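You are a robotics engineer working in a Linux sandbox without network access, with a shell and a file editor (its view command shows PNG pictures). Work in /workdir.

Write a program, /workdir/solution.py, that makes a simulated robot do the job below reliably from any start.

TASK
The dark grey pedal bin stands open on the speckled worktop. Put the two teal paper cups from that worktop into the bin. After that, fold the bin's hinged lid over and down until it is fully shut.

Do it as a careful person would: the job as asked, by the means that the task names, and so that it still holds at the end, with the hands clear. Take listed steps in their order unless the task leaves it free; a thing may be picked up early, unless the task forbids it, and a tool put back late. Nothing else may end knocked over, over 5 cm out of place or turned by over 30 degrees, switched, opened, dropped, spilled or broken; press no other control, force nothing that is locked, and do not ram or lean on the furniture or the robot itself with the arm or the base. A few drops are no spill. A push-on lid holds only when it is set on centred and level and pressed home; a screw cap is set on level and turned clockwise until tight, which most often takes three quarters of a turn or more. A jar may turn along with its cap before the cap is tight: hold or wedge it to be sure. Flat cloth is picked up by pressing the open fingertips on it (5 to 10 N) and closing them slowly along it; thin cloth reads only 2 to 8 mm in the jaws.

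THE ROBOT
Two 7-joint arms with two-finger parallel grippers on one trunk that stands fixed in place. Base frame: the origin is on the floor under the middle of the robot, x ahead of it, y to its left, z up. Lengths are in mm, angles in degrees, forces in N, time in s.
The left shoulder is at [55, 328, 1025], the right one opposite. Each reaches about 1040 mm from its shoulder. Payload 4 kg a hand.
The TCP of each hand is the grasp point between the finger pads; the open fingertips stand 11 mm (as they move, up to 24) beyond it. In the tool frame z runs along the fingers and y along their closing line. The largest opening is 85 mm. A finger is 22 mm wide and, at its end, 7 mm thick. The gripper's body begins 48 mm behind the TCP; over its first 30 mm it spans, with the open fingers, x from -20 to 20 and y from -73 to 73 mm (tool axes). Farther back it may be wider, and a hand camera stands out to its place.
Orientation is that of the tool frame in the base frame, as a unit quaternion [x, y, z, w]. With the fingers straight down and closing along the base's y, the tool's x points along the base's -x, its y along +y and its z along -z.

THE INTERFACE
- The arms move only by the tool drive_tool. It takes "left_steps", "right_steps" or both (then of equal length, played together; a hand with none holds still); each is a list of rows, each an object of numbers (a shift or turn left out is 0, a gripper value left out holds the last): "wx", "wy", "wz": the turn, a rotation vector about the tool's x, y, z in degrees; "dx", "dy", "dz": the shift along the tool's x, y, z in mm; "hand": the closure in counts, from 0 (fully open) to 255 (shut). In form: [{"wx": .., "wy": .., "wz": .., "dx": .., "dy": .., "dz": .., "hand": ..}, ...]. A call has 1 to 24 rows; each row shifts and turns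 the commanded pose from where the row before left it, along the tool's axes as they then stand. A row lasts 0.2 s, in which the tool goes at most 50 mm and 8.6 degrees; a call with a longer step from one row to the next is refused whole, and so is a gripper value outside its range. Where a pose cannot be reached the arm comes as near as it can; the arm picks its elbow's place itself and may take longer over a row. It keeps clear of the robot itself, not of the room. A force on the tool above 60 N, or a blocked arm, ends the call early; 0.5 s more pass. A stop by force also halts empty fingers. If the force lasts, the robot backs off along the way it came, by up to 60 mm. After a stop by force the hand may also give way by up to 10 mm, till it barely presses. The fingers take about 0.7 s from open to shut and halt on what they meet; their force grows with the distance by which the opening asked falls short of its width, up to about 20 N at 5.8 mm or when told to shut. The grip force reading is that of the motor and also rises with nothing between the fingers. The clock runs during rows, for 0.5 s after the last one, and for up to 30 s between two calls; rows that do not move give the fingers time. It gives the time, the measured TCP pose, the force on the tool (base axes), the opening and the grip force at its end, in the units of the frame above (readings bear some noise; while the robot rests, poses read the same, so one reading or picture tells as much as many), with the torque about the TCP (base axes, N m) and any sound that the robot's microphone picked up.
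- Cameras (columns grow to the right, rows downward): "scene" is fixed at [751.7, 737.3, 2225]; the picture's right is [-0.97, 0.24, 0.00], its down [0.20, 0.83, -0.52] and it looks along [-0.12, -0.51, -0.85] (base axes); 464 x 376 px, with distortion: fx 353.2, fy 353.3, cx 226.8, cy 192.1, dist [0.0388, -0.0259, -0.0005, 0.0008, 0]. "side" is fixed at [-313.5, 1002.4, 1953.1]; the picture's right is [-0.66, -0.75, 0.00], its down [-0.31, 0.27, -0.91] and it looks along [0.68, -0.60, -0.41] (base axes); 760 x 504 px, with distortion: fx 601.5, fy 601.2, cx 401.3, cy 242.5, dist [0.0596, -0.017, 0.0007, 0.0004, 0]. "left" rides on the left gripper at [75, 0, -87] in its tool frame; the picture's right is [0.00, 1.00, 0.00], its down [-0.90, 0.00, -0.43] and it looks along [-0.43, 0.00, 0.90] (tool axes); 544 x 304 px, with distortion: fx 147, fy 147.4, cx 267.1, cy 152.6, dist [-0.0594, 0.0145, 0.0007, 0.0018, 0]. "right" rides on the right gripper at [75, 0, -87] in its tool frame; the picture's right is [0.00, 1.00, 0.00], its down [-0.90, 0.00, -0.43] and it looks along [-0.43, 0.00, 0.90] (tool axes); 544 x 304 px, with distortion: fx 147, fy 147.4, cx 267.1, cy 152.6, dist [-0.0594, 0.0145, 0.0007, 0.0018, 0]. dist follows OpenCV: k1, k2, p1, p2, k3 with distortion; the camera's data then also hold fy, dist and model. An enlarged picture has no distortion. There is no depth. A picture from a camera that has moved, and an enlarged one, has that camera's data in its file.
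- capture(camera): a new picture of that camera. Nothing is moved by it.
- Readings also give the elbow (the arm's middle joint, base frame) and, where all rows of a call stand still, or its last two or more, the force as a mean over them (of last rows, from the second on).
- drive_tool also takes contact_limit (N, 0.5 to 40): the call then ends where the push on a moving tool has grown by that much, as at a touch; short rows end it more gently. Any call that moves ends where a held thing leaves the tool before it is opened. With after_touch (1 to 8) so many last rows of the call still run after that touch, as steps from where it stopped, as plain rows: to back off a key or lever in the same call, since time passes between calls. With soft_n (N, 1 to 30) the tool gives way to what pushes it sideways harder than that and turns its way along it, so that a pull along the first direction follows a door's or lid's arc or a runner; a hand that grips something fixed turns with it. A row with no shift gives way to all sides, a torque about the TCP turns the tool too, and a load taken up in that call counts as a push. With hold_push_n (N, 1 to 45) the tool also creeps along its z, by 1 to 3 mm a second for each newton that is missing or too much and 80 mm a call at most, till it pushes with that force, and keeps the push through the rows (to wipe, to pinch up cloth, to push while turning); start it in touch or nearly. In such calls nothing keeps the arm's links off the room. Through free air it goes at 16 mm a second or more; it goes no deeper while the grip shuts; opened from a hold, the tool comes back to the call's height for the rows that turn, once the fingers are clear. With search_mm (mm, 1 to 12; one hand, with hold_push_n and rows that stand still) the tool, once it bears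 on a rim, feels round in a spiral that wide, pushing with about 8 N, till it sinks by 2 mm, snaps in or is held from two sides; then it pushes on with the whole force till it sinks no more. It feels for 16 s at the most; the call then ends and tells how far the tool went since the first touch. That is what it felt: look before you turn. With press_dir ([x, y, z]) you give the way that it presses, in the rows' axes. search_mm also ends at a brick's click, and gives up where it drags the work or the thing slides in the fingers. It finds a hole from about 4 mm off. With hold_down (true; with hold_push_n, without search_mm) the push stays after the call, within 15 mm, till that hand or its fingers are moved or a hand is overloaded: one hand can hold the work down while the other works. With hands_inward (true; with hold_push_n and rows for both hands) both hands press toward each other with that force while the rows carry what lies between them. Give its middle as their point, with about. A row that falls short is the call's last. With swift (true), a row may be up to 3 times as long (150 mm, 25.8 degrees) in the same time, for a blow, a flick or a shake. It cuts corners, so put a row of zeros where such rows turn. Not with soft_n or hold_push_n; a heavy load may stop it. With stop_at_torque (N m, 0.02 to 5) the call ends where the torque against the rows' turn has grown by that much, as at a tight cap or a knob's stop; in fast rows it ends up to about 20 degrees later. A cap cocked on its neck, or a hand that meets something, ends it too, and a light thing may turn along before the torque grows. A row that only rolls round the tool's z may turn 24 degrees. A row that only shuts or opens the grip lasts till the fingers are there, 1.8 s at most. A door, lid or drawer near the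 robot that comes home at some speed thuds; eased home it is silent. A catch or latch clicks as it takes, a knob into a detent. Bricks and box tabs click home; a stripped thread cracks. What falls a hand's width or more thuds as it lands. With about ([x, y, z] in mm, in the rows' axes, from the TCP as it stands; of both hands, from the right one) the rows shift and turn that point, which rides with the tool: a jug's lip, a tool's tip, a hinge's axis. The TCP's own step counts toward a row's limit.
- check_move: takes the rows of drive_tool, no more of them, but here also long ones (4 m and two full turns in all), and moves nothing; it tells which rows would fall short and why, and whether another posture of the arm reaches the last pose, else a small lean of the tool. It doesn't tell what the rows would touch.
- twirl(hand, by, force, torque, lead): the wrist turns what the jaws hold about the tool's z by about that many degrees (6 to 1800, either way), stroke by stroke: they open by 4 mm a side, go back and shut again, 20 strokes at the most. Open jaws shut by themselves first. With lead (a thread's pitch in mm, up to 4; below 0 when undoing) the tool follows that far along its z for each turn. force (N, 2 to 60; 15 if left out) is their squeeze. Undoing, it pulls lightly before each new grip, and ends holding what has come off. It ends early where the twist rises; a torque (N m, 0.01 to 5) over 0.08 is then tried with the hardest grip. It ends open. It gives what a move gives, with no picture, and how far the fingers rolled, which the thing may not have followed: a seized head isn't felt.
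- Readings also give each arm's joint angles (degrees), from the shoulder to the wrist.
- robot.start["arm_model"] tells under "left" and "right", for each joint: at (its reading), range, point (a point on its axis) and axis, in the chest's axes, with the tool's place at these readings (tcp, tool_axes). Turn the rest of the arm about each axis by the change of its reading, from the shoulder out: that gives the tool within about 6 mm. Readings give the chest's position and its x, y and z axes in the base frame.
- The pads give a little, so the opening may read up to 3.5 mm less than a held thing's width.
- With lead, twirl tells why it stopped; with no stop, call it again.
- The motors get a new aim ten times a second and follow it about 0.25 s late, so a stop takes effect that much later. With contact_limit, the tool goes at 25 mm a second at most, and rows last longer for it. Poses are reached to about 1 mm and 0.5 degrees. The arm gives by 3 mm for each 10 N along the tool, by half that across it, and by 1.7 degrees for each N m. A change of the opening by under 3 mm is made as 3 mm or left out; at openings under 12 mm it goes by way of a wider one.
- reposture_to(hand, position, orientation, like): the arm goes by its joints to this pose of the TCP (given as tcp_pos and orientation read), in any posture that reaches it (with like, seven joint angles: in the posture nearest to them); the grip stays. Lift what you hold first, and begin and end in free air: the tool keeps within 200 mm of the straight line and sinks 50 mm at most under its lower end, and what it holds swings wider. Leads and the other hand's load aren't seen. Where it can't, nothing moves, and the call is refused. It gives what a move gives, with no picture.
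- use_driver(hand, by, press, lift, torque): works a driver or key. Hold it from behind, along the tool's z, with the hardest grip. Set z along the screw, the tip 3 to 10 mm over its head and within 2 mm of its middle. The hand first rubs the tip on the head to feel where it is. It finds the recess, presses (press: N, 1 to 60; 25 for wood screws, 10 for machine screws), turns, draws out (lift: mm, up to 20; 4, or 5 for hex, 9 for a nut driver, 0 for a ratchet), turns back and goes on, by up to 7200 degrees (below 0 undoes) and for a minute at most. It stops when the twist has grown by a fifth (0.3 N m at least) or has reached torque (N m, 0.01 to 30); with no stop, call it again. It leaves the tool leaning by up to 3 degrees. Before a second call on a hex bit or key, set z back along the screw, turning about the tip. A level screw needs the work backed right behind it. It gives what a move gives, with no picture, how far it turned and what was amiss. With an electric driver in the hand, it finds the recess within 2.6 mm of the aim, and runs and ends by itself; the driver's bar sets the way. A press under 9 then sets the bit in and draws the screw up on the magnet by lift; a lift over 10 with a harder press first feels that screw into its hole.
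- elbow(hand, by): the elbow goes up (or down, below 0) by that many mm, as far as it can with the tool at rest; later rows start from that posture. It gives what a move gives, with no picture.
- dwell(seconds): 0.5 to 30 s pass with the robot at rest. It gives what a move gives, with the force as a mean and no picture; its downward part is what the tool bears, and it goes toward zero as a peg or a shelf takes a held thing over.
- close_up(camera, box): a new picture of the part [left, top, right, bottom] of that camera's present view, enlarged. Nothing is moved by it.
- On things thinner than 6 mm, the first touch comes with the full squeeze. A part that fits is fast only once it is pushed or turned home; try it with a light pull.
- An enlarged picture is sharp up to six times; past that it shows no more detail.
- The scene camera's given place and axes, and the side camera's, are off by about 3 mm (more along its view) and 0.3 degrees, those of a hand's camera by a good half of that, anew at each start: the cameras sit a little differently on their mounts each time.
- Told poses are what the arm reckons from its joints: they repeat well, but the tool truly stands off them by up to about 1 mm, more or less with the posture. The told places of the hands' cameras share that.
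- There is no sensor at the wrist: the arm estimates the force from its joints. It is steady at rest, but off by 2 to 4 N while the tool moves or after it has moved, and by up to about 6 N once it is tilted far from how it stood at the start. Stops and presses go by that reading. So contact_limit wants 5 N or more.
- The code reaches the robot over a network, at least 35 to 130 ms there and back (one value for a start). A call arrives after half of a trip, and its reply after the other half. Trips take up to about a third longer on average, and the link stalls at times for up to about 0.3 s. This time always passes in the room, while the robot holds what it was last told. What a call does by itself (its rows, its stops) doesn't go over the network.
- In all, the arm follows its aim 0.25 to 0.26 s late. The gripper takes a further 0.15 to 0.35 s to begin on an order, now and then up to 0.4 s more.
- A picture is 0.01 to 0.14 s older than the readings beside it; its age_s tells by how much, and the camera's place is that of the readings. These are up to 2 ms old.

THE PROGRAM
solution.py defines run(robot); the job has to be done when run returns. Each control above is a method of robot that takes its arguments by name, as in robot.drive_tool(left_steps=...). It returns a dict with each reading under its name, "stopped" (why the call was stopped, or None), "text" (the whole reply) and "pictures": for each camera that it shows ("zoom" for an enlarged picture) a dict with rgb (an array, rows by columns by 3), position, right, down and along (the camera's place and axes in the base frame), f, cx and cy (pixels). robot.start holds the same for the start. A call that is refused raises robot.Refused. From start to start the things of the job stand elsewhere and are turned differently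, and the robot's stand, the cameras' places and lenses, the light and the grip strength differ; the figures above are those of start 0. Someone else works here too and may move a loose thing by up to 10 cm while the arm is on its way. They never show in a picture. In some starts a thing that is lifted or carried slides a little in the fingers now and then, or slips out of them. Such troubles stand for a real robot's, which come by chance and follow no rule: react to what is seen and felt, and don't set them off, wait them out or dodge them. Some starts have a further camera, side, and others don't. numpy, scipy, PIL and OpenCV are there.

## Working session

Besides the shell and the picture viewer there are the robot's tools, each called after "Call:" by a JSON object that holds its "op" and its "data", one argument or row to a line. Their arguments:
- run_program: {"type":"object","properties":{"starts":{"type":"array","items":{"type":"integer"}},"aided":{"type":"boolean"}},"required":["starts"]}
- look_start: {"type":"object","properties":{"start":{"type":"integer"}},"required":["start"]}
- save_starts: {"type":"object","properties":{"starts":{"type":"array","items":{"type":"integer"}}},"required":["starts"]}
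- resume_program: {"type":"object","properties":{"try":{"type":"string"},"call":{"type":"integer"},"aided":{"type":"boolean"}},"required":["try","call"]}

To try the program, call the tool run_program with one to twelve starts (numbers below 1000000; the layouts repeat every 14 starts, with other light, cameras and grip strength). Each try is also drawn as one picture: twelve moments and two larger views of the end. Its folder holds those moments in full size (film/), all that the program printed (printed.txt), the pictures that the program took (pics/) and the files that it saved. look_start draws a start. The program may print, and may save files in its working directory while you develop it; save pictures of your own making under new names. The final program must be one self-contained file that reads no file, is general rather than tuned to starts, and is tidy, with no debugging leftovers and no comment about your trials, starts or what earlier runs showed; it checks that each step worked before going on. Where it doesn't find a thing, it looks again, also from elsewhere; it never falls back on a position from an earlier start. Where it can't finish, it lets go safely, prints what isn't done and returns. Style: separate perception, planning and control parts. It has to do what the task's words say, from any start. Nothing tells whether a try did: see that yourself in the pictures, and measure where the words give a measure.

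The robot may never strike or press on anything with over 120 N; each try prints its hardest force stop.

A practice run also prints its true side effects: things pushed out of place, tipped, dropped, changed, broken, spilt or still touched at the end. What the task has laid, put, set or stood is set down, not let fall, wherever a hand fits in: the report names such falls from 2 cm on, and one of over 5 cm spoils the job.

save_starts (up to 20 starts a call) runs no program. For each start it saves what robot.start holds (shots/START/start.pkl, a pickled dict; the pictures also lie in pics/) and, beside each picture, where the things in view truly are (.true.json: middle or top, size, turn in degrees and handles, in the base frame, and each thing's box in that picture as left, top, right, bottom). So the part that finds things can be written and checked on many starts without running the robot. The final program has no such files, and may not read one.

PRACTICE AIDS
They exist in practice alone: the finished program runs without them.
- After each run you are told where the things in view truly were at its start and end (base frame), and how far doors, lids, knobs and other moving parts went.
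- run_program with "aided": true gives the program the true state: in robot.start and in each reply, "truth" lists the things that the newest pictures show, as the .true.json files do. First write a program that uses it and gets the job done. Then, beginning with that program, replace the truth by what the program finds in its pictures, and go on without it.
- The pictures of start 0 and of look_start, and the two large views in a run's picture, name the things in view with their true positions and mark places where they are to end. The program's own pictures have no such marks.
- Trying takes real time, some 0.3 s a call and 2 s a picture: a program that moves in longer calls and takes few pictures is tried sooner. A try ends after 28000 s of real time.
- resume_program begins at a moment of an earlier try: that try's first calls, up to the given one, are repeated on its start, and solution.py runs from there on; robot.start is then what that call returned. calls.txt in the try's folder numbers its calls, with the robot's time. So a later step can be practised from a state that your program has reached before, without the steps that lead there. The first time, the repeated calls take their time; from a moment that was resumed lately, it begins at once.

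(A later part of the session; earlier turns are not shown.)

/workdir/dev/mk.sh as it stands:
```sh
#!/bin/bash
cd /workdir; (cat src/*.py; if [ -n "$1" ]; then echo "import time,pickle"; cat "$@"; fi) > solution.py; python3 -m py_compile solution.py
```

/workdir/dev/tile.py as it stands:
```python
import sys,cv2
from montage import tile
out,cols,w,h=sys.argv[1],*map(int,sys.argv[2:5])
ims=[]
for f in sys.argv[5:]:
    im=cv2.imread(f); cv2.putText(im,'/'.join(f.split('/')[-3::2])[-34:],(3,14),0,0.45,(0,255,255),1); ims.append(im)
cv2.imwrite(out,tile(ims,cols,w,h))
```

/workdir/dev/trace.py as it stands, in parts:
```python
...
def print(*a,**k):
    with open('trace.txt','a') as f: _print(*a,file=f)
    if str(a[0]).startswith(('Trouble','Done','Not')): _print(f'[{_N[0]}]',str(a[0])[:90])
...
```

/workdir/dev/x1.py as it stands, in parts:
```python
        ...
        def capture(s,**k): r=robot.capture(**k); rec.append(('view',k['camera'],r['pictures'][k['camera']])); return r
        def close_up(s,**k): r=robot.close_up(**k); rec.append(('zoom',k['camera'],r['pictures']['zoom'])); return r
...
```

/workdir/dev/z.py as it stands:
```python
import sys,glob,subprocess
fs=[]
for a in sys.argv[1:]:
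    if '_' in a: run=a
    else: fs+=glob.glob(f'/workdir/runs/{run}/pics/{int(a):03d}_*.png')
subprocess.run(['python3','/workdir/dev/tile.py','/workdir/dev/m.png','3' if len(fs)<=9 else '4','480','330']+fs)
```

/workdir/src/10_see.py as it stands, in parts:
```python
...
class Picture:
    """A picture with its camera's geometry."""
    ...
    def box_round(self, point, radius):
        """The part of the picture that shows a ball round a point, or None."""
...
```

Call:
{"op": "run_program", "data": {
  "starts": [2101,2103,2105,2107,2111,2116,2118]
}}

```text
start 2101: the program ran to its end; ended at 696 s after 443 calls; force stops 0; side effects: spare paper cup was let fall 2 cm into its place; picture: runs/040_start2101/film.png
truly, at the start (base frame, mm): spare paper cup middle [925.0, 264.0, 949.0], turned -137.0 degrees; pedal bin middle [659.0, -89.0, 1082.0], turned -138.0 degrees; spare paper cup middle [846.0, 177.0, 949.0], turned -5.0 degrees; pedal bin lid middle [759.0, -198.0, 1384.0], turned to 94.0 degrees (shut 0.0, open 94.0); pedal middle [558.0, 22.0, 949.0], turned to -0.0 degrees (shut 0.0, open 6.0)
truly, at the end (base frame, mm): spare paper cup middle [691.0, -60.0, 973.0], turned 167.0 degrees; pedal bin middle [659.0, -89.0, 1082.0], turned -138.0 degrees; spare paper cup middle [632.0, -129.0, 964.0], turned 132.0 degrees; pedal bin lid middle [658.0, -88.0, 1273.0], turned to -0.0 degrees (shut 0.0, open 94.0)
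truly, parts that move: pedal bin lid turns from 0 (shut) to 94 (open) degrees: 94 at the start, -0 to 94 on the way, -0 at the end; pedal turns from 0 (shut) to 6 (open) degrees: -0 at the start, -0 to -0 on the way, -0 at the end; top right studio unit drawer slides from 0 (shut) to 475 (open) mm: 0 at the start, 0 to 0 on the way, 0 at the end
Trouble: the right arm stopped: stopped in row 13 (right hand): the held thing left the tool; the commanded pose is now the measured one.
Trouble: the right arm stopped: stopped (right hand): the held thing left the tool; the commanded pose is now the measured one.
Done: both cups are in the bin and its lid is shut.

start 2103: the program ran to its end; ended at 394 s after 240 calls; force stops 0; side effects: none; picture: runs/040_start2103/film.png
truly, at the start (base frame, mm): spare paper cup middle [685.0, 165.0, 949.0], turned -28.0 degrees; pedal bin middle [638.0, -127.0, 1082.0], turned 0.0 degrees; spare paper cup middle [871.0, 369.0, 949.0], turned 90.0 degrees; pedal bin lid middle [637.0, 21.0, 1384.0], turned to 94.0 degrees (shut 0.0, open 94.0); pedal middle [639.0, -277.0, 949.0], turned to -0.0 degrees (shut 0.0, open 6.0)
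truly, at the end (base frame, mm): spare paper cup middle [628.0, -83.0, 973.0], turned 19.0 degrees; pedal bin middle [638.0, -127.0, 1082.0], turned 0.0 degrees; spare paper cup middle [676.0, -164.0, 973.0], turned 6.0 degrees; pedal bin lid middle [638.0, -128.0, 1273.0], turned to -0.0 degrees (shut 0.0, open 94.0)
truly, parts that move: pedal bin lid turns from 0 (shut) to 94 (open) degrees: 94 at the start, -0 to 94 on the way, -0 at the end; pedal turns from 0 (shut) to 6 (open) degrees: -0 at the start, -0 to -0 on the way, -0 at the end; top right studio unit drawer slides from 0 (shut) to 475 (open) mm: 0 at the start, 0 to 0 on the way, 0 at the end; second right studio unit drawer slides from 0 (shut) to 475 (open) mm: 0 at the start, 0 to 0 on the way, 0 at the end
Done: both cups are in the bin and its lid is shut.

start 2105: the program ran to its end; ended at 319 s after 188 calls; force stops 0; side effects: none; picture: runs/040_start2105/film.png
truly, at the start (base frame, mm): spare paper cup middle [744.0, 175.0, 949.0], turned -72.0 degrees; pedal bin middle [703.0, -215.0, 1082.0], turned -172.0 degrees; spare paper cup middle [848.0, -11.0, 949.0], turned 44.0 degrees; pedal bin lid middle [724.0, -361.0, 1384.0], turned to 94.0 degrees (shut 0.0, open 94.0); pedal middle [682.0, -66.0, 949.0], turned to -0.0 degrees (shut 0.0, open 6.0)
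truly, at the end (base frame, mm): spare paper cup middle [745.0, -234.0, 973.0], turned -115.0 degrees; pedal bin middle [703.0, -215.0, 1082.0], turned -172.0 degrees; spare paper cup middle [663.0, -192.0, 964.0], turned 21.0 degrees; pedal bin lid middle [703.0, -214.0, 1273.0], turned to -0.0 degrees (shut 0.0, open 94.0)
truly, parts that move: pedal bin lid turns from 0 (shut) to 94 (open) degrees: 94 at the start, -0 to 94 on the way, -0 at the end; pedal turns from 0 (shut) to 6 (open) degrees: -0 at the start, -0 to -0 on the way, -0 at the end; top right studio unit drawer slides from 0 (shut) to 475 (open) mm: 0 at the start, 0 to 0 on the way, 0 at the end; second right studio unit drawer slides from 0 (shut) to 475 (open) mm: 0 at the start, 0 to 0 on the way, 0 at the end
Done: both cups are in the bin and its lid is shut.

start 2107: the program ran to its end; ended at 415 s after 240 calls; force stops 0; side effects: none; picture: runs/040_start2107/film.png
truly, at the start (base frame, mm): spare paper cup middle [665.0, 331.0, 949.0], turned -64.0 degrees; pedal bin middle [643.0, -186.0, 1082.0], turned 5.0 degrees; spare paper cup middle [936.0, 306.0, 949.0], turned 71.0 degrees; pedal bin lid middle [631.0, -39.0, 1384.0], turned to 94.0 degrees (shut 0.0, open 94.0); pedal middle [655.0, -335.0, 949.0], turned to -0.0 degrees (shut 0.0, open 6.0)
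truly, at the end (base frame, mm): spare paper cup middle [612.0, -138.0, 964.0], turned -137.0 degrees; pedal bin middle [643.0, -186.0, 1082.0], turned 5.0 degrees; spare paper cup middle [672.0, -208.0, 973.0], turned -36.0 degrees; pedal bin lid middle [643.0, -187.0, 1273.0], turned to -0.0 degrees (shut 0.0, open 94.0)
truly, parts that move: pedal bin lid turns from 0 (shut) to 94 (open) degrees: 94 at the start, -0 to 94 on the way, -0 at the end; pedal turns from 0 (shut) to 6 (open) degrees: -0 at the start, -0 to -0 on the way, -0 at the end; top right studio unit drawer slides from 0 (shut) to 475 (open) mm: 0 at the start, 0 to 0 on the way, 0 at the end; second right studio unit drawer slides from 0 (shut) to 475 (open) mm: 0 at the start, 0 to 0 on the way, 0 at the end
Done: both cups are in the bin and its lid is shut.

start 2111: the program ran to its end; ended at 414 s after 254 calls; force stops 0; side effects: none; picture: runs/040_start2111/film.png
truly, at the start (base frame, mm): spare paper cup middle [845.0, 292.0, 949.0], turned -80.0 degrees; pedal bin middle [673.0, -117.0, 1082.0], turned 0.0 degrees; spare paper cup middle [817.0, 127.0, 949.0], turned -1.0 degrees; pedal bin lid middle [672.0, 31.0, 1384.0], turned to 94.0 degrees (shut 0.0, open 94.0); pedal middle [674.0, -267.0, 949.0], turned to -0.0 degrees (shut 0.0, open 6.0)
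truly, at the end (base frame, mm): spare paper cup middle [708.0, -150.0, 973.0], turned -132.0 degrees; pedal bin middle [673.0, -117.0, 1082.0], turned 0.0 degrees; spare paper cup middle [653.0, -74.0, 964.0], turned -4.0 degrees; pedal bin lid middle [673.0, -118.0, 1273.0], turned to -0.0 degrees (shut 0.0, open 94.0)
truly, parts that move: pedal bin lid turns from 0 (shut) to 94 (open) degrees: 94 at the start, -0 to 94 on the way, -0 at the end; pedal turns from 0 (shut) to 6 (open) degrees: -0 at the start, -0 to -0 on the way, -0 at the end; top right studio unit drawer slides from 0 (shut) to 475 (open) mm: 0 at the start, 0 to 0 on the way, 0 at the end; second right studio unit drawer slides from 0 (shut) to 475 (open) mm: 0 at the start, 0 to 0 on the way, 0 at the end
Trouble: the cup is no longer as it was.
Done: both cups are in the bin and its lid is shut.

start 2116: the program ran to its end; ended at 470 s after 277 calls; force stops 0; side effects: none; picture: runs/040_start2116/film.png
truly, at the start (base frame, mm): spare paper cup middle [599.0, 459.0, 949.0], turned 108.0 degrees; pedal bin middle [630.0, -126.0, 1082.0], turned 0.0 degrees; spare paper cup middle [945.0, 206.0, 949.0], turned -52.0 degrees; pedal bin lid middle [631.0, 22.0, 1384.0], turned to 94.0 degrees (shut 0.0, open 94.0); pedal middle [629.0, -276.0, 949.0], turned to -0.0 degrees (shut 0.0, open 6.0)
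truly, at the end (base frame, mm): spare paper cup middle [637.0, -78.0, 973.0], turned 94.0 degrees; pedal bin middle [630.0, -126.0, 1082.0], turned -1.0 degrees; spare paper cup middle [658.0, -172.0, 973.0], turned -115.0 degrees; pedal bin lid middle [630.0, -127.0, 1273.0], turned to -0.0 degrees (shut 0.0, open 94.0)
truly, parts that move: pedal bin lid turns from 0 (shut) to 94 (open) degrees: 94 at the start, -0 to 94 on the way, -0 at the end; pedal turns from 0 (shut) to 6 (open) degrees: -0 at the start, -0 to -0 on the way, -0 at the end; top right studio unit drawer slides from 0 (shut) to 475 (open) mm: 0 at the start, 0 to 0 on the way, 0 at the end; second right studio unit drawer slides from 0 (shut) to 475 (open) mm: 0 at the start, 0 to 0 on the way, 0 at the end
Done: both cups are in the bin and its lid is shut.

start 2118: the program ran to its end; ended at 653 s after 366 calls; force stops 0; side effects: none; picture: runs/040_start2118/film.png
truly, at the start (base frame, mm): spare paper cup middle [921.0, -83.0, 949.0], turned 142.0 degrees; pedal bin middle [583.0, -263.0, 1082.0], turned -50.0 degrees; spare paper cup middle [867.0, 64.0, 949.0], turned -146.0 degrees; pedal bin lid middle [696.0, -168.0, 1384.0], turned to 94.0 degrees (shut 0.0, open 94.0); pedal middle [468.0, -360.0, 949.0], turned to -0.0 degrees (shut 0.0, open 6.0)
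truly, at the end (base frame, mm): spare paper cup middle [590.0, -306.0, 973.0], turned 119.0 degrees; pedal bin middle [583.0, -263.0, 1082.0], turned -50.0 degrees; spare paper cup middle [578.0, -222.0, 964.0], turned 168.0 degrees; pedal bin lid middle [582.0, -264.0, 1273.0], turned to -0.0 degrees (shut 0.0, open 94.0)
truly, parts that move: pedal bin lid turns from 0 (shut) to 94 (open) degrees: 94 at the start, -0 to 94 on the way, -0 at the end; pedal turns from 0 (shut) to 6 (open) degrees: -0 at the start, -0 to -0 on the way, -0 at the end; top right studio unit drawer slides from 0 (shut) to 475 (open) mm: 0 at the start, 0 to 0 on the way, 0 at the end
Trouble: the right arm stopped: stopped in row 13 (right hand): the force on the tool changed by as much as was asked; the commanded pose now lies on the row's line, as far along as the tool got.
Trouble: the right arm stopped: stopped in row 13 (right hand): the force on the tool changed by as much as was asked; the commanded pose now lies on the row's line, as far along as the tool got.
Trouble: the right arm stopped: stopped in row 7 (right hand): the held thing left the tool; the commanded pose is now the measured one.
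Trouble: the cup is no longer as it was.
Trouble: the right arm stopped: stopped in row 16 (right hand): the force on the tool changed by as much as was asked; the commanded pose now lies on the row's line, as far along as the tool got.
Done: both cups are in the bin and its lid is shut.
```

```bash
cd /workdir; ls runs/040_start2118; awk '{printf "%s:%s:%s ", $1, int($2), substr($4,1,4)}' runs/040_start2118/calls.txt | fold -w 220; ls runs/040_start2118/film
```

```text
calls.txt
film
film.png
pics
printed.txt
solution.py
1:2:repo 2:4:repo 3:6:repo 4:8:repo 5:10:repo 6:12:repo 7:13:repo 8:15:repo 9:17:repo 10:19:repo 11:21:repo 12:23:repo 13:25:repo 14:27:repo 15:27:capt 16:27:capt 17:27:capt 18:27:capt 19:29:clos 20:29:clos 21:30:clos 22
:31:clos 23:32:clos 24:32:clos 25:33:clos 26:34:clos 27:34:clos 28:38:repo 29:40:repo 30:41:repo 31:42:repo 32:43:repo 33:44:repo 34:45:repo 35:47:repo 36:48:repo 37:49:repo 38:51:repo 39:53:repo 40:54:repo 41:55:repo 42
:56:repo 43:59:repo 44:60:repo 45:60:capt 46:60:clos 47:64:driv 48:64:capt 49:65:clos 50:67:driv 51:70:driv 52:71:driv 53:74:driv 54:74:capt 55:75:clos 56:80:repo 57:81:repo 58:82:repo 59:84:repo 60:85:repo 61:87:repo 62
:88:repo 63:91:repo 64:92:repo 65:94:repo 66:96:repo 67:98:repo 68:100:repo 69:101:capt 70:101:capt 71:101:capt 72:101:capt 73:104:capt 74:104:clos 75:106:repo 76:107:repo 77:108:repo 78:114:driv 79:119:driv 80:125:driv 
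81:128:driv 82:133:driv 83:139:driv 84:141:driv 85:141:capt 86:141:clos 87:143:repo 88:145:repo 89:146:repo 90:146:capt 91:146:capt 92:146:capt 93:146:capt 94:149:capt 95:149:clos 96:155:driv 97:160:driv 98:165:driv 99:1
69:driv 100:174:driv 101:180:driv 102:181:driv 103:181:capt 104:181:clos 105:183:repo 106:185:repo 107:187:repo 108:190:repo 109:192:repo 110:194:repo 111:195:repo 112:195:capt 113:195:clos 114:197:driv 115:199:driv 116:
200:driv 117:202:driv 118:204:repo 119:205:repo 120:207:repo 121:209:repo 122:209:capt 123:209:clos 124:213:repo 125:215:repo 126:218:repo 127:220:repo 128:222:repo 129:223:repo 130:223:capt 131:223:capt 132:223:capt 133
:224:capt 134:225:clos 135:226:clos 136:226:clos 137:228:clos 138:228:clos 139:228:clos 140:233:clos 141:233:clos 142:233:clos 143:246:repo 144:248:repo 145:249:repo 146:251:repo 147:251:capt 148:251:clos 149:255:driv 15
0:256:capt 151:256:clos 152:259:driv 153:260:repo 154:261:repo 155:263:repo 156:265:repo 157:266:repo 158:266:capt 159:266:capt 160:267:capt 161:267:capt 162:269:clos 163:269:clos 164:269:clos 165:271:clos 166:271:clos 1
67:272:clos 168:274:clos 169:274:clos 170:274:clos 171:290:repo 172:292:repo 173:293:repo 174:295:repo 175:295:capt 176:295:clos 177:299:driv 178:299:capt 179:299:clos 180:302:driv 181:304:driv 182:306:driv 183:309:driv 
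184:309:capt 185:309:clos 186:312:repo 187:314:repo 188:315:repo 189:317:repo 190:319:repo 191:321:repo 192:322:repo 193:324:repo 194:326:repo 195:328:repo 196:329:repo 197:331:repo 198:331:capt 199:331:capt 200:331:capt
 201:331:capt 202:334:capt 203:334:clos 204:335:repo 205:336:repo 206:337:repo 207:343:driv 208:348:driv 209:354:driv 210:356:driv 211:357:driv 212:363:driv 213:368:driv 214:370:driv 215:372:repo 216:373:repo 217:373:cap
t 218:373:clos 219:378:repo 220:380:repo 221:381:repo 222:383:repo 223:385:repo 224:387:repo 225:389:repo 226:391:repo 227:392:repo 228:392:capt 229:392:capt 230:392:capt 231:392:capt 232:395:clos 233:395:clos 234:395:cl
os 235:397:clos 236:397:clos 237:397:clos 238:402:repo 239:404:repo 240:406:repo 241:408:repo 242:410:repo 243:411:repo 244:411:capt 245:411:clos 246:415:driv 247:415:capt 248:415:clos 249:417:driv 250:420:driv 251:421:d
riv 252:425:driv 253:425:capt 254:425:clos 255:428:repo 256:430:repo 257:432:repo 258:434:repo 259:435:repo 260:436:repo 261:438:repo 262:440:repo 263:442:repo 264:443:repo 265:445:repo 266:447:repo 267:449:repo 268:450:
repo 269:451:capt 270:451:capt 271:451:capt 272:451:capt 273:454:capt 274:454:clos 275:456:repo 276:457:repo 277:458:repo 278:463:driv 279:469:driv 280:474:driv 281:478:driv 282:484:driv 283:489:driv 284:492:driv 285:492
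:capt 286:492:clos 287:494:repo 288:495:repo 289:496:repo 290:496:capt 291:496:capt 292:496:capt 293:497:capt 294:499:capt 295:499:clos 296:500:repo 297:501:repo 298:503:repo 299:508:driv 300:513:driv 301:519:driv 302:52
3:driv 303:524:driv 304:530:driv 305:535:driv 306:537:driv 307:539:driv 308:540:repo 309:542:repo 310:543:repo 311:543:capt 312:544:clos 313:549:repo 314:550:repo 315:552:repo 316:554:repo 317:556:repo 318:558:repo 319:5
60:repo 320:561:repo 321:562:repo 322:563:capt 323:563:capt 324:563:capt 325:563:capt 326:574:driv 327:576:repo 328:578:repo 329:580:repo 330:582:repo 331:584:repo 332:586:repo 333:587:repo 334:589:repo 335:590:repo 336:
590:capt 337:590:capt 338:591:capt 339:591:capt 340:598:driv 341:604:driv 342:609:driv 343:614:driv 344:616:driv 345:616:capt 346:616:capt 347:617:capt 348:617:capt 349:621:driv 350:623:repo 351:625:repo 352:628:repo 353
:630:repo 354:632:repo 355:634:repo 356:638:driv 357:641:driv 358:643:repo 359:645:repo 360:648:repo 361:650:repo 362:651:repo 363:652:capt 364:652:capt 365:652:capt 366:652:capt 00_0s.png
01_34s.png
02_57s.png
03_97s.png
04_141s.png
05_180s.png
06_261s.png
07_323s.png
08_438s.png
09_563s.png
10_617s.png
11_653s.png
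```

View /workdir/runs/040_start2118/film.png

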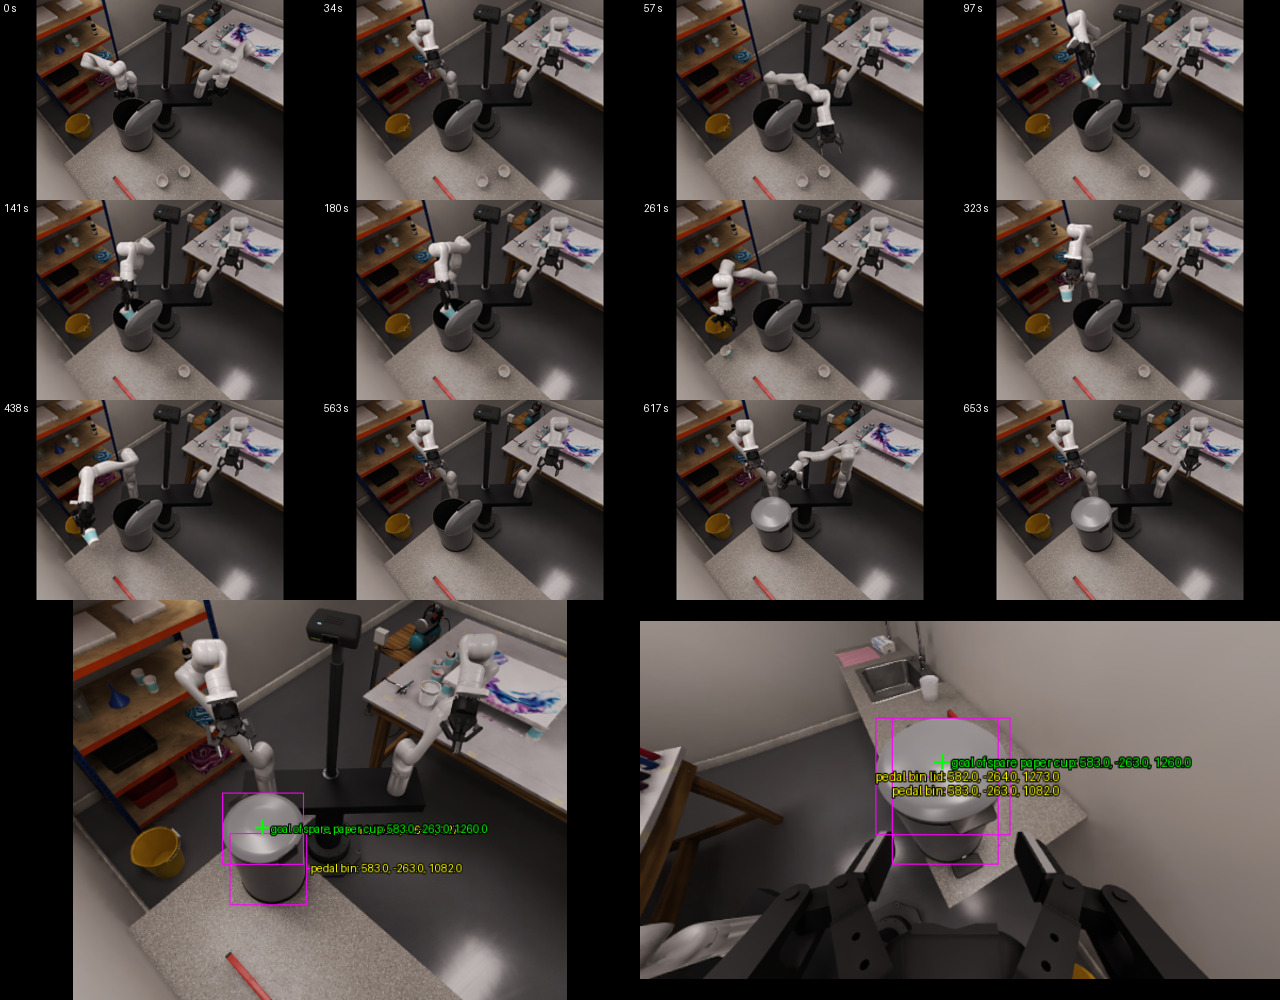

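```bash
cd /workdir && cat > dev/probe.py <<'EOF'
def run(robot):
    s=robot.start
    pickle.dump({k:v for k,v in s.items() if k!='pictures'},open('state.pkl','wb'))
    for k in ('stopped','right_tcp_pos','right_ft_force','right_ft_torque','right_gripper_width','right_grasp_force','right_joint angles'): print(k,s.get(k))
    for c in ('right','scene','side'):
        r=robot.capture(camera=c); p=Picture(r['pictures'][c],c)
        if c!='right': robot.close_up(camera=c,box=p.box_round(np.array([583,-263,1255.]),170))
EOF
dev/mk.sh dev/probe.py; cd dev; python3 z.py 040_start2118 $(ls ../runs/040_start2118/pics | grep zoom.png | cut -c1-3 | sed -n '10,18p' | sed 's/^0*//')
```

```text
(no output)
```

Call:
{"op": "resume_program", "data": {
  "try": "040_start2118",
  "call": 81,
  "aided": true
}}

```text
start 2118: the program ran to its end; ended at 129 s after 5 calls; force stops 0; side effects: spare cup is still touched; picture: runs/041_start2118/film.png
truly, at the start (base frame, mm): spare paper cup middle [921.0, -83.0, 949.0], turned 142.0 degrees; pedal bin middle [583.0, -263.0, 1082.0], turned -50.0 degrees; spare paper cup middle [867.0, 64.0, 949.0], turned -146.0 degrees; pedal bin lid middle [696.0, -168.0, 1384.0], turned to 94.0 degrees (shut 0.0, open 94.0); pedal middle [468.0, -360.0, 949.0], turned to -0.0 degrees (shut 0.0, open 6.0)
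truly, at the end (base frame, mm): spare paper cup middle [577.0, -207.0, 979.0], turned 66.0 degrees; pedal bin middle [583.0, -263.0, 1082.0], turned -50.0 degrees; spare paper cup middle [867.0, 64.0, 949.0], turned -146.0 degrees; pedal bin lid middle [696.0, -168.0, 1384.0], turned to 94.0 degrees (shut 0.0, open 94.0); pedal middle [468.0, -360.0, 949.0], turned to -0.0 degrees (shut 0.0, open 6.0); spirit level middle [1043.0, -241.0, 936.0], turned -135.0 degrees
truly, parts that move: pedal bin lid turns from 0 (shut) to 94 (open) degrees: 94 at the start, 94 to 94 on the way, 94 at the end; pedal turns from 0 (shut) to 6 (open) degrees: -0 at the start, -0 to -0 on the way, -0 at the end; top right studio unit drawer slides from 0 (shut) to 475 (open) mm: 0 at the start, 0 to 0 on the way, 0 at the end
stopped stopped in row 13 (right hand): the force on the tool changed by as much as was asked; the commanded pose now lies on the row's line, as far along as the tool got
right_tcp_pos [607.3, -233.6, 1026.4]
right_ft_force [0.1, 1.0, -2.3]
right_ft_torque [-0.08, 0.07, -0.05]
right_gripper_width 6.0
right_grasp_force 41.0
right_joint angles [-145.9, -43.3, -107.6, 74.9, -59.2, 91.1, -39.4]
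```

View /workdir/dev/m.png

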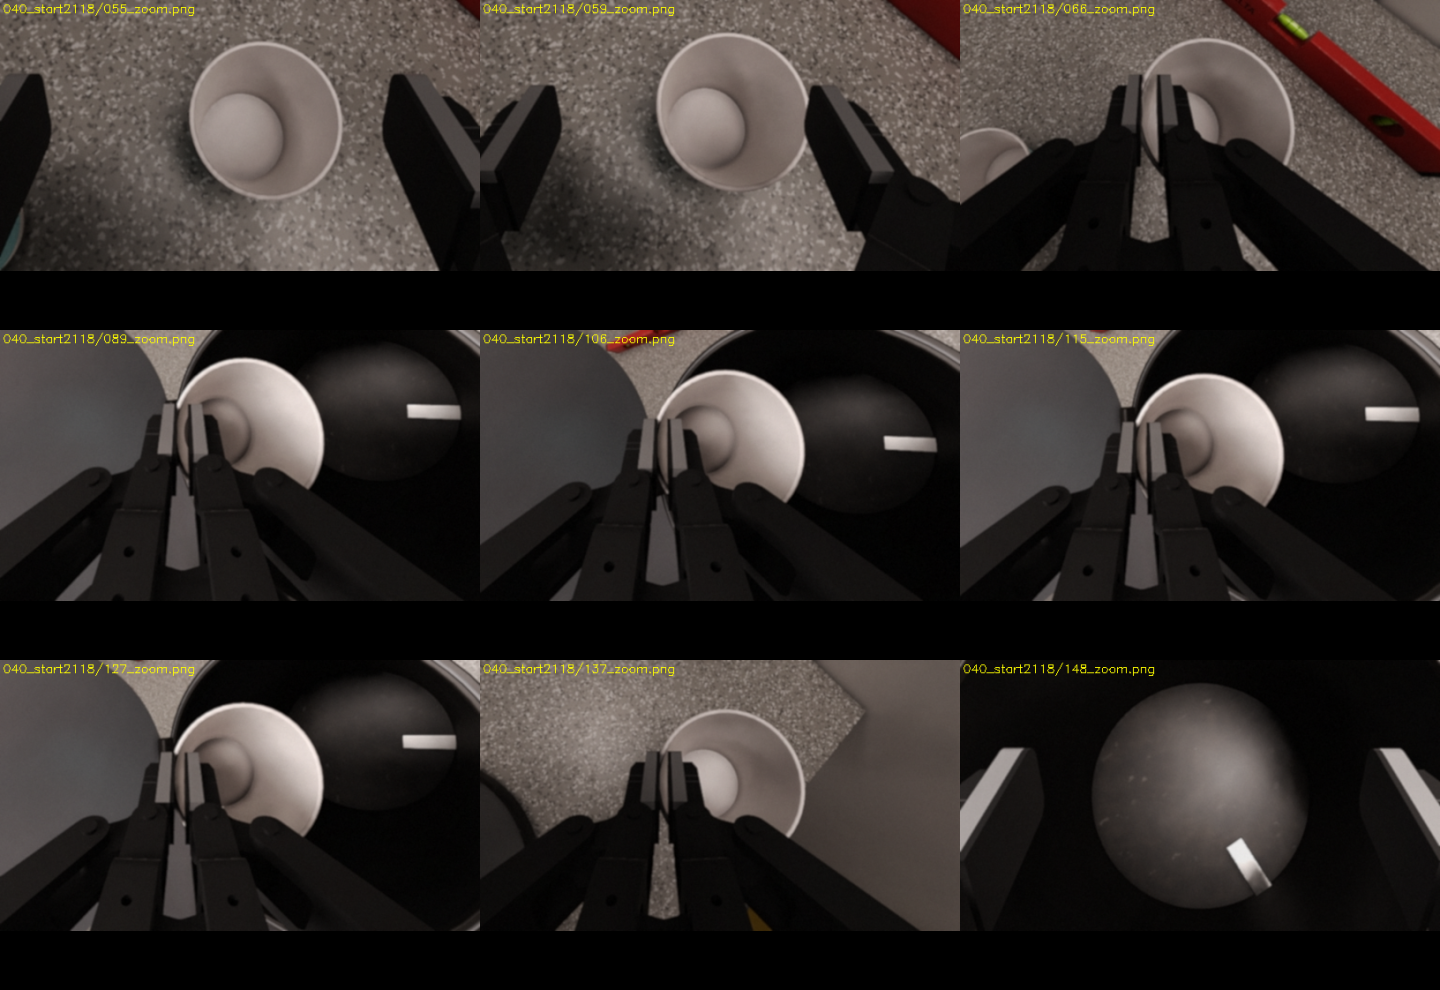

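```bash
cd /workdir && dev/mk.sh && md5sum solution.py dev/final_040.py && wc -l src/*.py && ls runs | tail -20
```

```text
3c10a14e939956b0de909f21e418bce0  solution.py
3c10a14e939956b0de909f21e418bce0  dev/final_040.py
  141 src/00_head.py
  317 src/10_see.py
  142 src/12_see.py
  400 src/20_plan.py
  293 src/22_plan.py
  161 src/30_control.py
  299 src/40_job.py
 1753 total
038_start42
038_start45
038_start48
038_start50
038_start52
038_start54
039_start42
039_start45
039_start47
039_start48
039_start50
039_start52
040_start2101
040_start2103
040_start2105
040_start2107
040_start2111
040_start2116
040_start2118
041_start2118
```

```bash
cd /workdir && cat src/30_control.py src/40_job.py
```

```text
# ======================================================================================
# Control: moves of one hand, each checked against the readings
# ======================================================================================

GRIP_FORCE = 2.5  # across a cup, which gives
THINNEST_WALL = 2.0  # shut jaws that read less are empty
TOUCH = 12.0


class Trouble(Exception):
    """A step did not go as planned."""


class Stopped(Trouble):
    """The robot ended a move early."""


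class Hand:
    """One arm of the robot, with its latest readings."""

    def __init__(self, robot, name):
        self.robot, self.name = robot, name
        self.arm = Arm(robot.start, name)
        self.load = None  # the cup in its fingers, in the tool frame
        self.trail = []  # the poses by which it came here from free air
        self.read(robot.start)

    def read(self, reply):
        self.q = np.array(reply[f"{self.name}_joint angles"], float)
        self.position = np.array(reply[f"{self.name}_tcp_pos"], float)
        self.axes = Rotation.from_quat(reply[f"{self.name}_orientation"]).as_matrix()
        self.width = reply[f"{self.name}_gripper_width"]
        self.squeeze = reply[f"{self.name}_grasp_force"]
        if reply["stopped"]:
            raise Stopped(f"the {self.name} arm stopped: {reply['stopped']}")

    @property
    def body(self):
        return Body(self.arm, min(self.width, OPEN_WIDTH), self.load)

    @property
    def held_cup(self):
        return self.load.carried_by(self.position, self.axes)

    def order(self, control, **arguments):
        try:
            self.read(getattr(self.robot, control)(**arguments))
        except self.robot.Refused as refusal:
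            raise Trouble(f"the {self.name} arm refused a move: {refusal}") from refusal

    def drive(self, rows, **options):
        for first in range(0, len(rows), 24):
            self.order("drive_tool", **{f"{self.name}_steps": rows[first:first + 24]}, **options)

    def open_to(self, width):
        if abs(width - self.width) > 1:
            self.drive([{"hand": int(np.clip(round(3 * (OPEN_WIDTH - width)), 0, 255))}])

    def grip(self, load):
        """Shut on a cup, given in the tool frame; tell whether it is held."""
        if is_pinched(load):
            self.open_to(0.0)
            return self.width > THINNEST_WALL
        diameter = 2 * cup_radius(-load.middle @ load.axis)
        for width in np.arange(min(diameter, self.width - 3.5), diameter - 16, -3.5):
            with contextlib.suppress(Stopped):
                self.open_to(width)
            if self.settled_squeeze() > GRIP_FORCE:
                return True
        return False

    def settled_squeeze(self):
        """The grip force once the jaws have come to rest."""
        for _ in range(4):
            width, squeeze = self.width, self.squeeze
            with contextlib.suppress(Stopped):
                self.order("dwell", seconds=0.5)
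            if abs(self.width - width) < 0.7 and abs(self.squeeze - squeeze) < 1.2:
                break
        return (squeeze + self.squeeze) / 2

    def still_holds(self):
        """Whether the load is still there, with a slackened grip across it made good."""
        if is_pinched(self.load):
            return self.width > THINNEST_WALL
        return self.settled_squeeze() > 0.6 * GRIP_FORCE or self.grip(self.load)

    def glide(self, positions, frames=None, pace=15.0, touch=None):
        """Move the tool in straight lines through poses, pace mm a row; stop at a touch of so many N."""
        positions = np.reshape(positions, (-1, 3))
        frames = np.broadcast_to(self.axes if frames is None else frames, (len(positions), 3, 3))
        rows, here, axes = [], self.position, self.axes
        for position, frame in zip(positions, frames):
            twist = Rotation.from_matrix(axes.T @ frame).as_rotvec(degrees=True)
            count = int(max(np.linalg.norm(position - here) / pace, np.linalg.norm(twist) / (0.25 * pace))) + 1
            for _ in range(count):
                values = [*((position - here) @ axes / count), *(twist / count)]
                rows.append(dict(zip(("dx", "dy", "dz", "wx", "wy", "wz"), map(float, values))))
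                axes = axes @ Rotation.from_rotvec(twist / count, degrees=True).as_matrix()
            here = position
        self.drive(rows, **({"contact_limit": touch} if touch else {}))
        if np.linalg.norm(self.position - positions[-1]) > (8 if touch else 20):
            raise Trouble(f"the {self.name} hand fell short of its aim")

    def feel_toward(self, positions, frames=None, touch=TOUCH):
        """Glide slowly into a tight place and remember the way."""
        positions = np.reshape(positions, (-1, 3))
        frames = np.broadcast_to(self.axes if frames is None else frames, (len(positions), 3, 3))
        self.trail = [*(self.trail or [(self.position, self.axes)]), *zip(positions, frames)]
        self.glide(positions, frames, pace=5.0, touch=touch)

    def set_down(self, positions, frames):
        """Lower the load along poses; it may touch down a little before the last."""
        try:
            self.feel_toward(positions, frames)
        except Trouble:
            if np.linalg.norm(self.position - self.trail[-1][0]) > 12:
                raise

    def let_go(self):
        """Open the jaws, and tell where the cup was."""
        cup, width, self.load = self.held_cup, loose_width(self.load), None
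        self.open_to(width)
        return cup

    def back_out(self):
        """Go back along the remembered way."""
        if self.trail:
            positions, frames = map(np.array, zip(*self.trail))
            legs = np.diff(positions, axis=0)
            shares = np.clip(dot(self.position - positions[:-1], legs) / (dot(legs, legs) + 1e-6), 0, 1)
            misses = np.linalg.norm(positions[:-1] + shares[:, None] * legs - self.position, axis=-1)
            self.glide(positions[np.argmin(misses)::-1], frames[np.argmin(misses)::-1], pace=9.0)
            self.trail = []

    def follow(self, path):
        """Go along a joint path through free air, in hops that stay close to it."""
        tools = self.arm.tool(path)[0]
        here = 0
        while here < len(path) - 1:
            ahead = here + 1
            while ahead + 1 < len(path):
                direct = self.arm.tool(np.linspace(path[here], path[ahead + 1], ahead + 2 - here))[0]
                if np.abs(path[ahead + 1] - path[here]).max() > 28 or np.abs(direct - tools[here:ahead + 2]).max() > 8:
                    break
                ahead += 1
            self.hop(path[ahead])
            here = ahead

    def hop(self, q):
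        """Take a nearby posture by the joints. Where the robot chooses another, ask again, then set the elbow."""
        position, axes = self.arm.tool(q)
        for attempt in range(3):
            if attempt == 2 and np.abs(self.q - q).max() < 45:
                self.order("elbow", hand=self.name, by=float(self.arm.elbow(q)[2] - self.arm.elbow(self.q)[2]))
            else:
                self.order("reposture_to", hand=self.name, position=position.tolist(), like=q.tolist(),
                           orientation=Rotation.from_matrix(axes).as_quat().tolist())
            if np.linalg.norm(self.arm.elbow(self.q) - self.arm.elbow(q)) < 35 and np.abs(self.q - q).max() < 40:
                return
        raise Trouble(f"the {self.name} arm took another posture than planned")


MOST_TROUBLES, MOST_RELAYS = 20, 8
LOOKOUTS = ((340, -340), (620, -620), (110, -520), (520, -110))  # y of the left and the right hand


class Job:
    """The steps of the job, and what is known of the room."""

    def __init__(self, robot):
        self.robot = robot
        self.eyes = Eyes(robot)
        self.hands = {name: Hand(robot, name) for name in HANDS}
        self.arms = {name: hand.arm for name, hand in self.hands.items()}
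        self.homes = {}
        self.bin = self.worktop = self.route = None
        self.cups = []  # on the worktop
        self.binned = []  # let go in the bin or seen there
        self.counted = 0  # how many of those the last look into the bin showed
        self.relays = 0  # how often a cup was set down on the worktop since the last one went in
        self.attempts = 0  # to put in the cup that is held now
        self.shut = False

    # ---- moving through free air ----

    def room(self, hand, cups=None):
        other = self.hands[HANDS[1 - HANDS.index(hand.name)]]
        clutter = self.worktop.clutter if self.worktop else None
        return Room(self.bin, self.cups if cups is None else cups, clutter, (other.body.place(other.q)[0], other.body.radii))

    def air(self, hand):
        """The room for travelling: high over the worktop, and close to the trunk while the bin is unknown."""
        def clutter(points):
            return np.minimum(points[..., 2] - WORKTOP_Z - 110, 460 - points[..., 0] if self.bin is None else np.inf)
        return replace(self.room(hand), clutter=clutter)

    def travel(self, hand, goal):
        if np.abs(goal - hand.q).max() < 0.5:
            return
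        home, over_worktop = self.homes.get(hand.name, goal), self.worktop and self.worktop.inset
        path = plan_transfer(hand.body, self.air(hand), hand.q, goal, home, over_worktop)
        if path is None:
            raise Trouble(f"the {hand.name} arm finds no clear way")
        hand.follow(path)

    def go_to_lookouts(self, ys):
        for hand, y in sorted(zip(self.hands.values(), ys), key=lambda pair: -abs(pair[1])):
            lookout = plan_lookout(hand.body, self.air(hand), y, self.homes.get(hand.name, hand.q))
            if lookout is not None and np.linalg.norm(lookout.position - hand.position) > 5:
                self.homes.setdefault(hand.name, lookout.hover)
                self.travel(hand, lookout.hover)

    # ---- looking ----

    def survey(self):
        """Find the bin and the cups outside it, from further places if the first does not show them."""
        for hand in self.hands.values():
            hand.open_to(OPEN_WIDTH)
        for ys in LOOKOUTS:
            self.go_to_lookouts(ys)
            views = self.eyes.views()
            self.bin = find_bin(views) or self.bin
            if self.bin is not None:
                cups, pictures = self.eyes.cups(views, self.bin)
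                self.cups = cups[:CUP_COUNT - self.counted]
                if self.cups:
                    between_them = (self.bin.xy + np.mean([cup.middle[:2] for cup in self.cups], 0)) / 2
                    pictures += self.eyes.close_ups(views, at_height(between_them, WORKTOP_Z), 260)
                    self.worktop = Worktop(pictures, self.bin, self.cups)
                    break
        self.go_to_lookouts(LOOKOUTS[0])
        if self.bin is None:
            raise Trouble("no open bin is to be seen")

    def look_at_bin(self):
        """Measure the bin and its lid afresh, and tell how far that shifted them."""
        views = self.eyes.views()
        fits = [refine_bin(views, fit_lid(views, bin_)) for bin_ in (self.bin, find_bin(views)) if bin_ is not None]
        before, self.bin = self.bin, max(fits, key=lambda fit: fit[1])[0]
        return max(np.linalg.norm(self.bin.lid_point(out, 0, 0) - before.lid_point(out, 0, 0)) for out in (0, 2 * LID_RADIUS))

    def look_into_bin(self):
        """Count the cups in the bin and see where they are."""
        for hand in self.nearest_hands():
            peek = plan_peek(hand.body, self.room(hand), hand.q)
            if peek is not None:
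                hand.open_to(OPEN_WIDTH)
                self.travel(hand, peek.hover)
                seen = self.eyes.cups_in_bin(hand.name, self.bin, CUP_COUNT - len(self.cups))
                self.counted = len(seen)
                if len(seen) >= len(self.binned):
                    self.binned = seen
                return

    def nearest_hands(self):
        return sorted(self.hands.values(), key=lambda hand: np.linalg.norm(hand.position[:2] - self.bin.xy))

    def look_at_cup(self, hand, cup):
        """The cup as the hand's camera shows it now; it has to be about as it was."""
        pictures = self.eyes.close_ups(self.eyes.views([hand.name]), cup.middle, 70)
        seen, score = fit_cup(pictures, cup.middle, 16) if pictures else (None, 0)
        if score < CUP_SEEN or np.linalg.norm(seen.middle - cup.middle) > 20 or angle_between(seen.axis, cup.axis) > 30:
            raise Trouble("the cup is no longer as it was")
        return seen

    def look_at_load(self, hand):
        """Make sure that the cup is still held, and see how it sits."""
        if not hand.still_holds():
            raise Trouble("the cup has slipped out")
        pictures = self.eyes.close_ups(self.eyes.views([hand.name]), hand.held_cup.middle, 70)
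        hand.load = fit_held_cup(pictures, hand.load, hand.position, hand.axes)

    # ---- the cups ----

    def planner(self):
        return RoutePlanner(self.arms, self.homes, Room(self.bin, self.binned), not self.binned)

    def fetch(self):
        """Pick up the cup with the easiest route."""
        planner = self.planner()
        postures = {name: hand.q for name, hand in self.hands.items()}
        shoulder = self.arms[planner.fillers[0]].shoulder
        for cup in sorted(self.cups, key=lambda cup: np.linalg.norm((cup.middle - shoulder)[:2])):
            others = [other for other in self.cups if other is not cup]
            rooms = {name: self.room(hand, others) for name, hand in self.hands.items()}
            self.route = planner.route(cup, rooms, postures, self.worktop, self.relays < 2)
            if self.route:
                self.pick(self.hands[self.route.grasp.arm.name], cup, self.route.grasp)
                return
        raise Trouble("no cup can be reached")

    def pick(self, hand, cup, grasp):
        load, seen = load_of(cup, grasp), cup
        hand.open_to(OPEN_WIDTH)
        self.travel(hand, grasp.hover)
        for share, width in ((0.4, OPEN_WIDTH), (0.0, loose_width(load))):
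            seen = self.look_at_cup(hand, seen)
            hand.open_to(width)
            axes = turn(UP, azimuth_of(seen.axis) - azimuth_of(cup.axis) if cup.lying else 0) @ grasp.axes
            hand.feel_toward(seen.middle - axes @ load.middle + share * grasp.back, axes)
        hand.load, self.attempts = load, 0
        if not hand.grip(load):
            hand.let_go()
            raise Trouble("the jaws shut on nothing")
        self.cups = [other for other in self.cups if other is not cup]
        hand.back_out()

    def deliver(self, hand):
        """Put the held cup into the bin, or else on the worktop to take it anew."""
        self.look_at_load(hand)
        self.attempts += 1
        if self.route.lowering is not None and self.attempts <= 2:
            self.put_in_bin(hand)
        else:
            self.put_on_worktop(hand)

    def put_on_worktop(self, hand):
        room = self.room(hand)
        spots = self.planner().spots(hand.held_cup, hand.arm, room, self.worktop, 60)
        for spot in itertools.chain([] if self.route.spot is None else [self.route.spot], spots):
            put = plan_put_down(hand.arm, room, hand.load, spot, hand.q)
            if put is not None:
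                break
        else:
            raise Trouble("the cup cannot be set down")
        self.travel(hand, put.hover)
        self.look_at_load(hand)
        cup = hand.load.carried_by(put.position, put.axes)
        hand.set_down(put.position + UP * (WORKTOP_Z + 1 + cup_drop(cup.axis[2]) - cup.middle[2]), put.axes)
        self.cups.append(hand.let_go())
        self.relays += 1
        hand.back_out()

    def lowering_for(self, hand, guess):
        """A way down into the bin for the cup as it is held now."""
        room = replace(self.room(hand, self.binned), clutter=None)
        for start in (guess, None):
            lowering = plan_lowering(hand.arm, hand.load, room, not self.binned, start)
            if lowering.possible:
                return lowering
        raise Trouble("the cup cannot be lowered into the bin as it is held")

    def put_in_bin(self, hand):
        lowering = self.lowering_for(hand, self.route.lowering.path)
        self.travel(hand, lowering.path[0])
        shift = self.look_at_bin()
        self.look_at_load(hand)
        lowering = self.lowering_for(hand, lowering.path)
        self.travel(hand, lowering.path[0])
        if shift > 15 and self.look_at_bin() > 6:
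            raise Trouble("the bin is not where it was")
        hand.set_down(*hand.arm.tool(lowering.path[1:]))
        self.binned.append(hand.let_go())
        self.relays = 0
        hand.back_out()
        self.look_into_bin()

    # ---- the lid ----

    def shut_lid(self):
        self.go_to_lookouts(LOOKOUTS[0])
        self.look_at_bin()
        if self.bin.lid > LID_AJAR:
            self.fold_lid()
        self.press_lid()
        self.go_to_lookouts(LOOKOUTS[0])
        self.look_at_bin()
        if self.bin.lid > LID_SHUT:
            raise Trouble("the lid is not fully down")
        self.shut = True

    def fold_lid(self):
        """Slip the open jaws over the lid's edge and lead it down."""
        for _ in range(3):
            folding = plan_folding(self.arms, {name: self.room(hand) for name, hand in self.hands.items()})
            if folding is None:
                raise Trouble("no hand can reach the lid")
            hand = self.hands[folding.arm.name]
            hand.open_to(CAGE_WIDTH)
            self.travel(hand, folding.path[0])
            if self.look_at_bin() < 9:
                break
        else:
            raise Trouble("the lid is not where it was")
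        hand.feel_toward(*hand.arm.tool(folding.path[1:]), 20)
        hand.trail = []
        self.look_at_bin()
        if self.bin.lid > LID_AJAR:
            raise Trouble("the lid has not come down")

    def press_lid(self):
        """Press the lid home lightly with shut fingers, and feel that it is down."""
        for hand in self.nearest_hands():
            press = plan_press(hand.arm, self.room(hand), hand.q)
            if press is not None:
                hand.open_to(0.0)
                self.travel(hand, press.hover)
                with contextlib.suppress(Stopped):
                    hand.feel_toward(press.position - (PRESS_GAP + 10) * UP, press.axes, 8)
                height = hand.position[2] - press.position[2] + PRESS_GAP
                hand.back_out()
                if height > 8:
                    raise Trouble("the lid does not go down")
                return

    # ---- the whole ----

    def step(self):
        """Do the next thing that is to be done."""
        for hand in self.hands.values():
            if hand.load is not None:
                return self.deliver(hand)
        if self.counted < CUP_COUNT:
            self.survey()
            if self.cups:
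                return self.fetch()
            self.look_into_bin()
            if len(self.binned) < CUP_COUNT:
                raise Trouble("a cup is nowhere to be seen")
        return self.shut_lid()

    def recover(self):
        """After a trouble, get back into free air and find out where a lost cup may be."""
        lost = False
        for hand in self.hands.values():
            if hand.load is not None and not hand.still_holds():
                cup, lost = hand.let_go(), True
                if np.linalg.norm(cup.middle[:2] - self.bin.xy) < BIN_INNER and cup.middle[2] < BIN_RIM_Z:
                    self.binned.append(Cup(at_height(cup.middle, BIN_FLOOR_Z + CUP_HALF), UP))
            hand.back_out()
        if lost:
            self.look_into_bin()

    def give_up(self):
        """Set down what is held, draw the hands back and tell what is not done."""
        for hand in [*self.hands.values()] * 2:
            with contextlib.suppress(Trouble):
                self.recover()
                if hand.load is not None:
                    self.put_on_worktop(hand)
        with contextlib.suppress(Trouble):
            self.go_to_lookouts(LOOKOUTS[0])
        print(f"Not done: {len(self.binned)} of {CUP_COUNT} cups are in the bin, and its lid is not known to be shut.")


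def run(robot):
    job = Job(robot)
    troubled, troubles = False, 0
    while not job.shut and troubles < MOST_TROUBLES and job.relays < MOST_RELAYS:
        try:
            job.recover() if troubled else job.step()
            troubled = False
        except Trouble as trouble:
            print(f"Trouble: {trouble}.")
            troubled, troubles = True, troubles + 1
    if job.shut:
        print("Done: both cups are in the bin and its lid is shut.")
    else:
        job.give_up()
```

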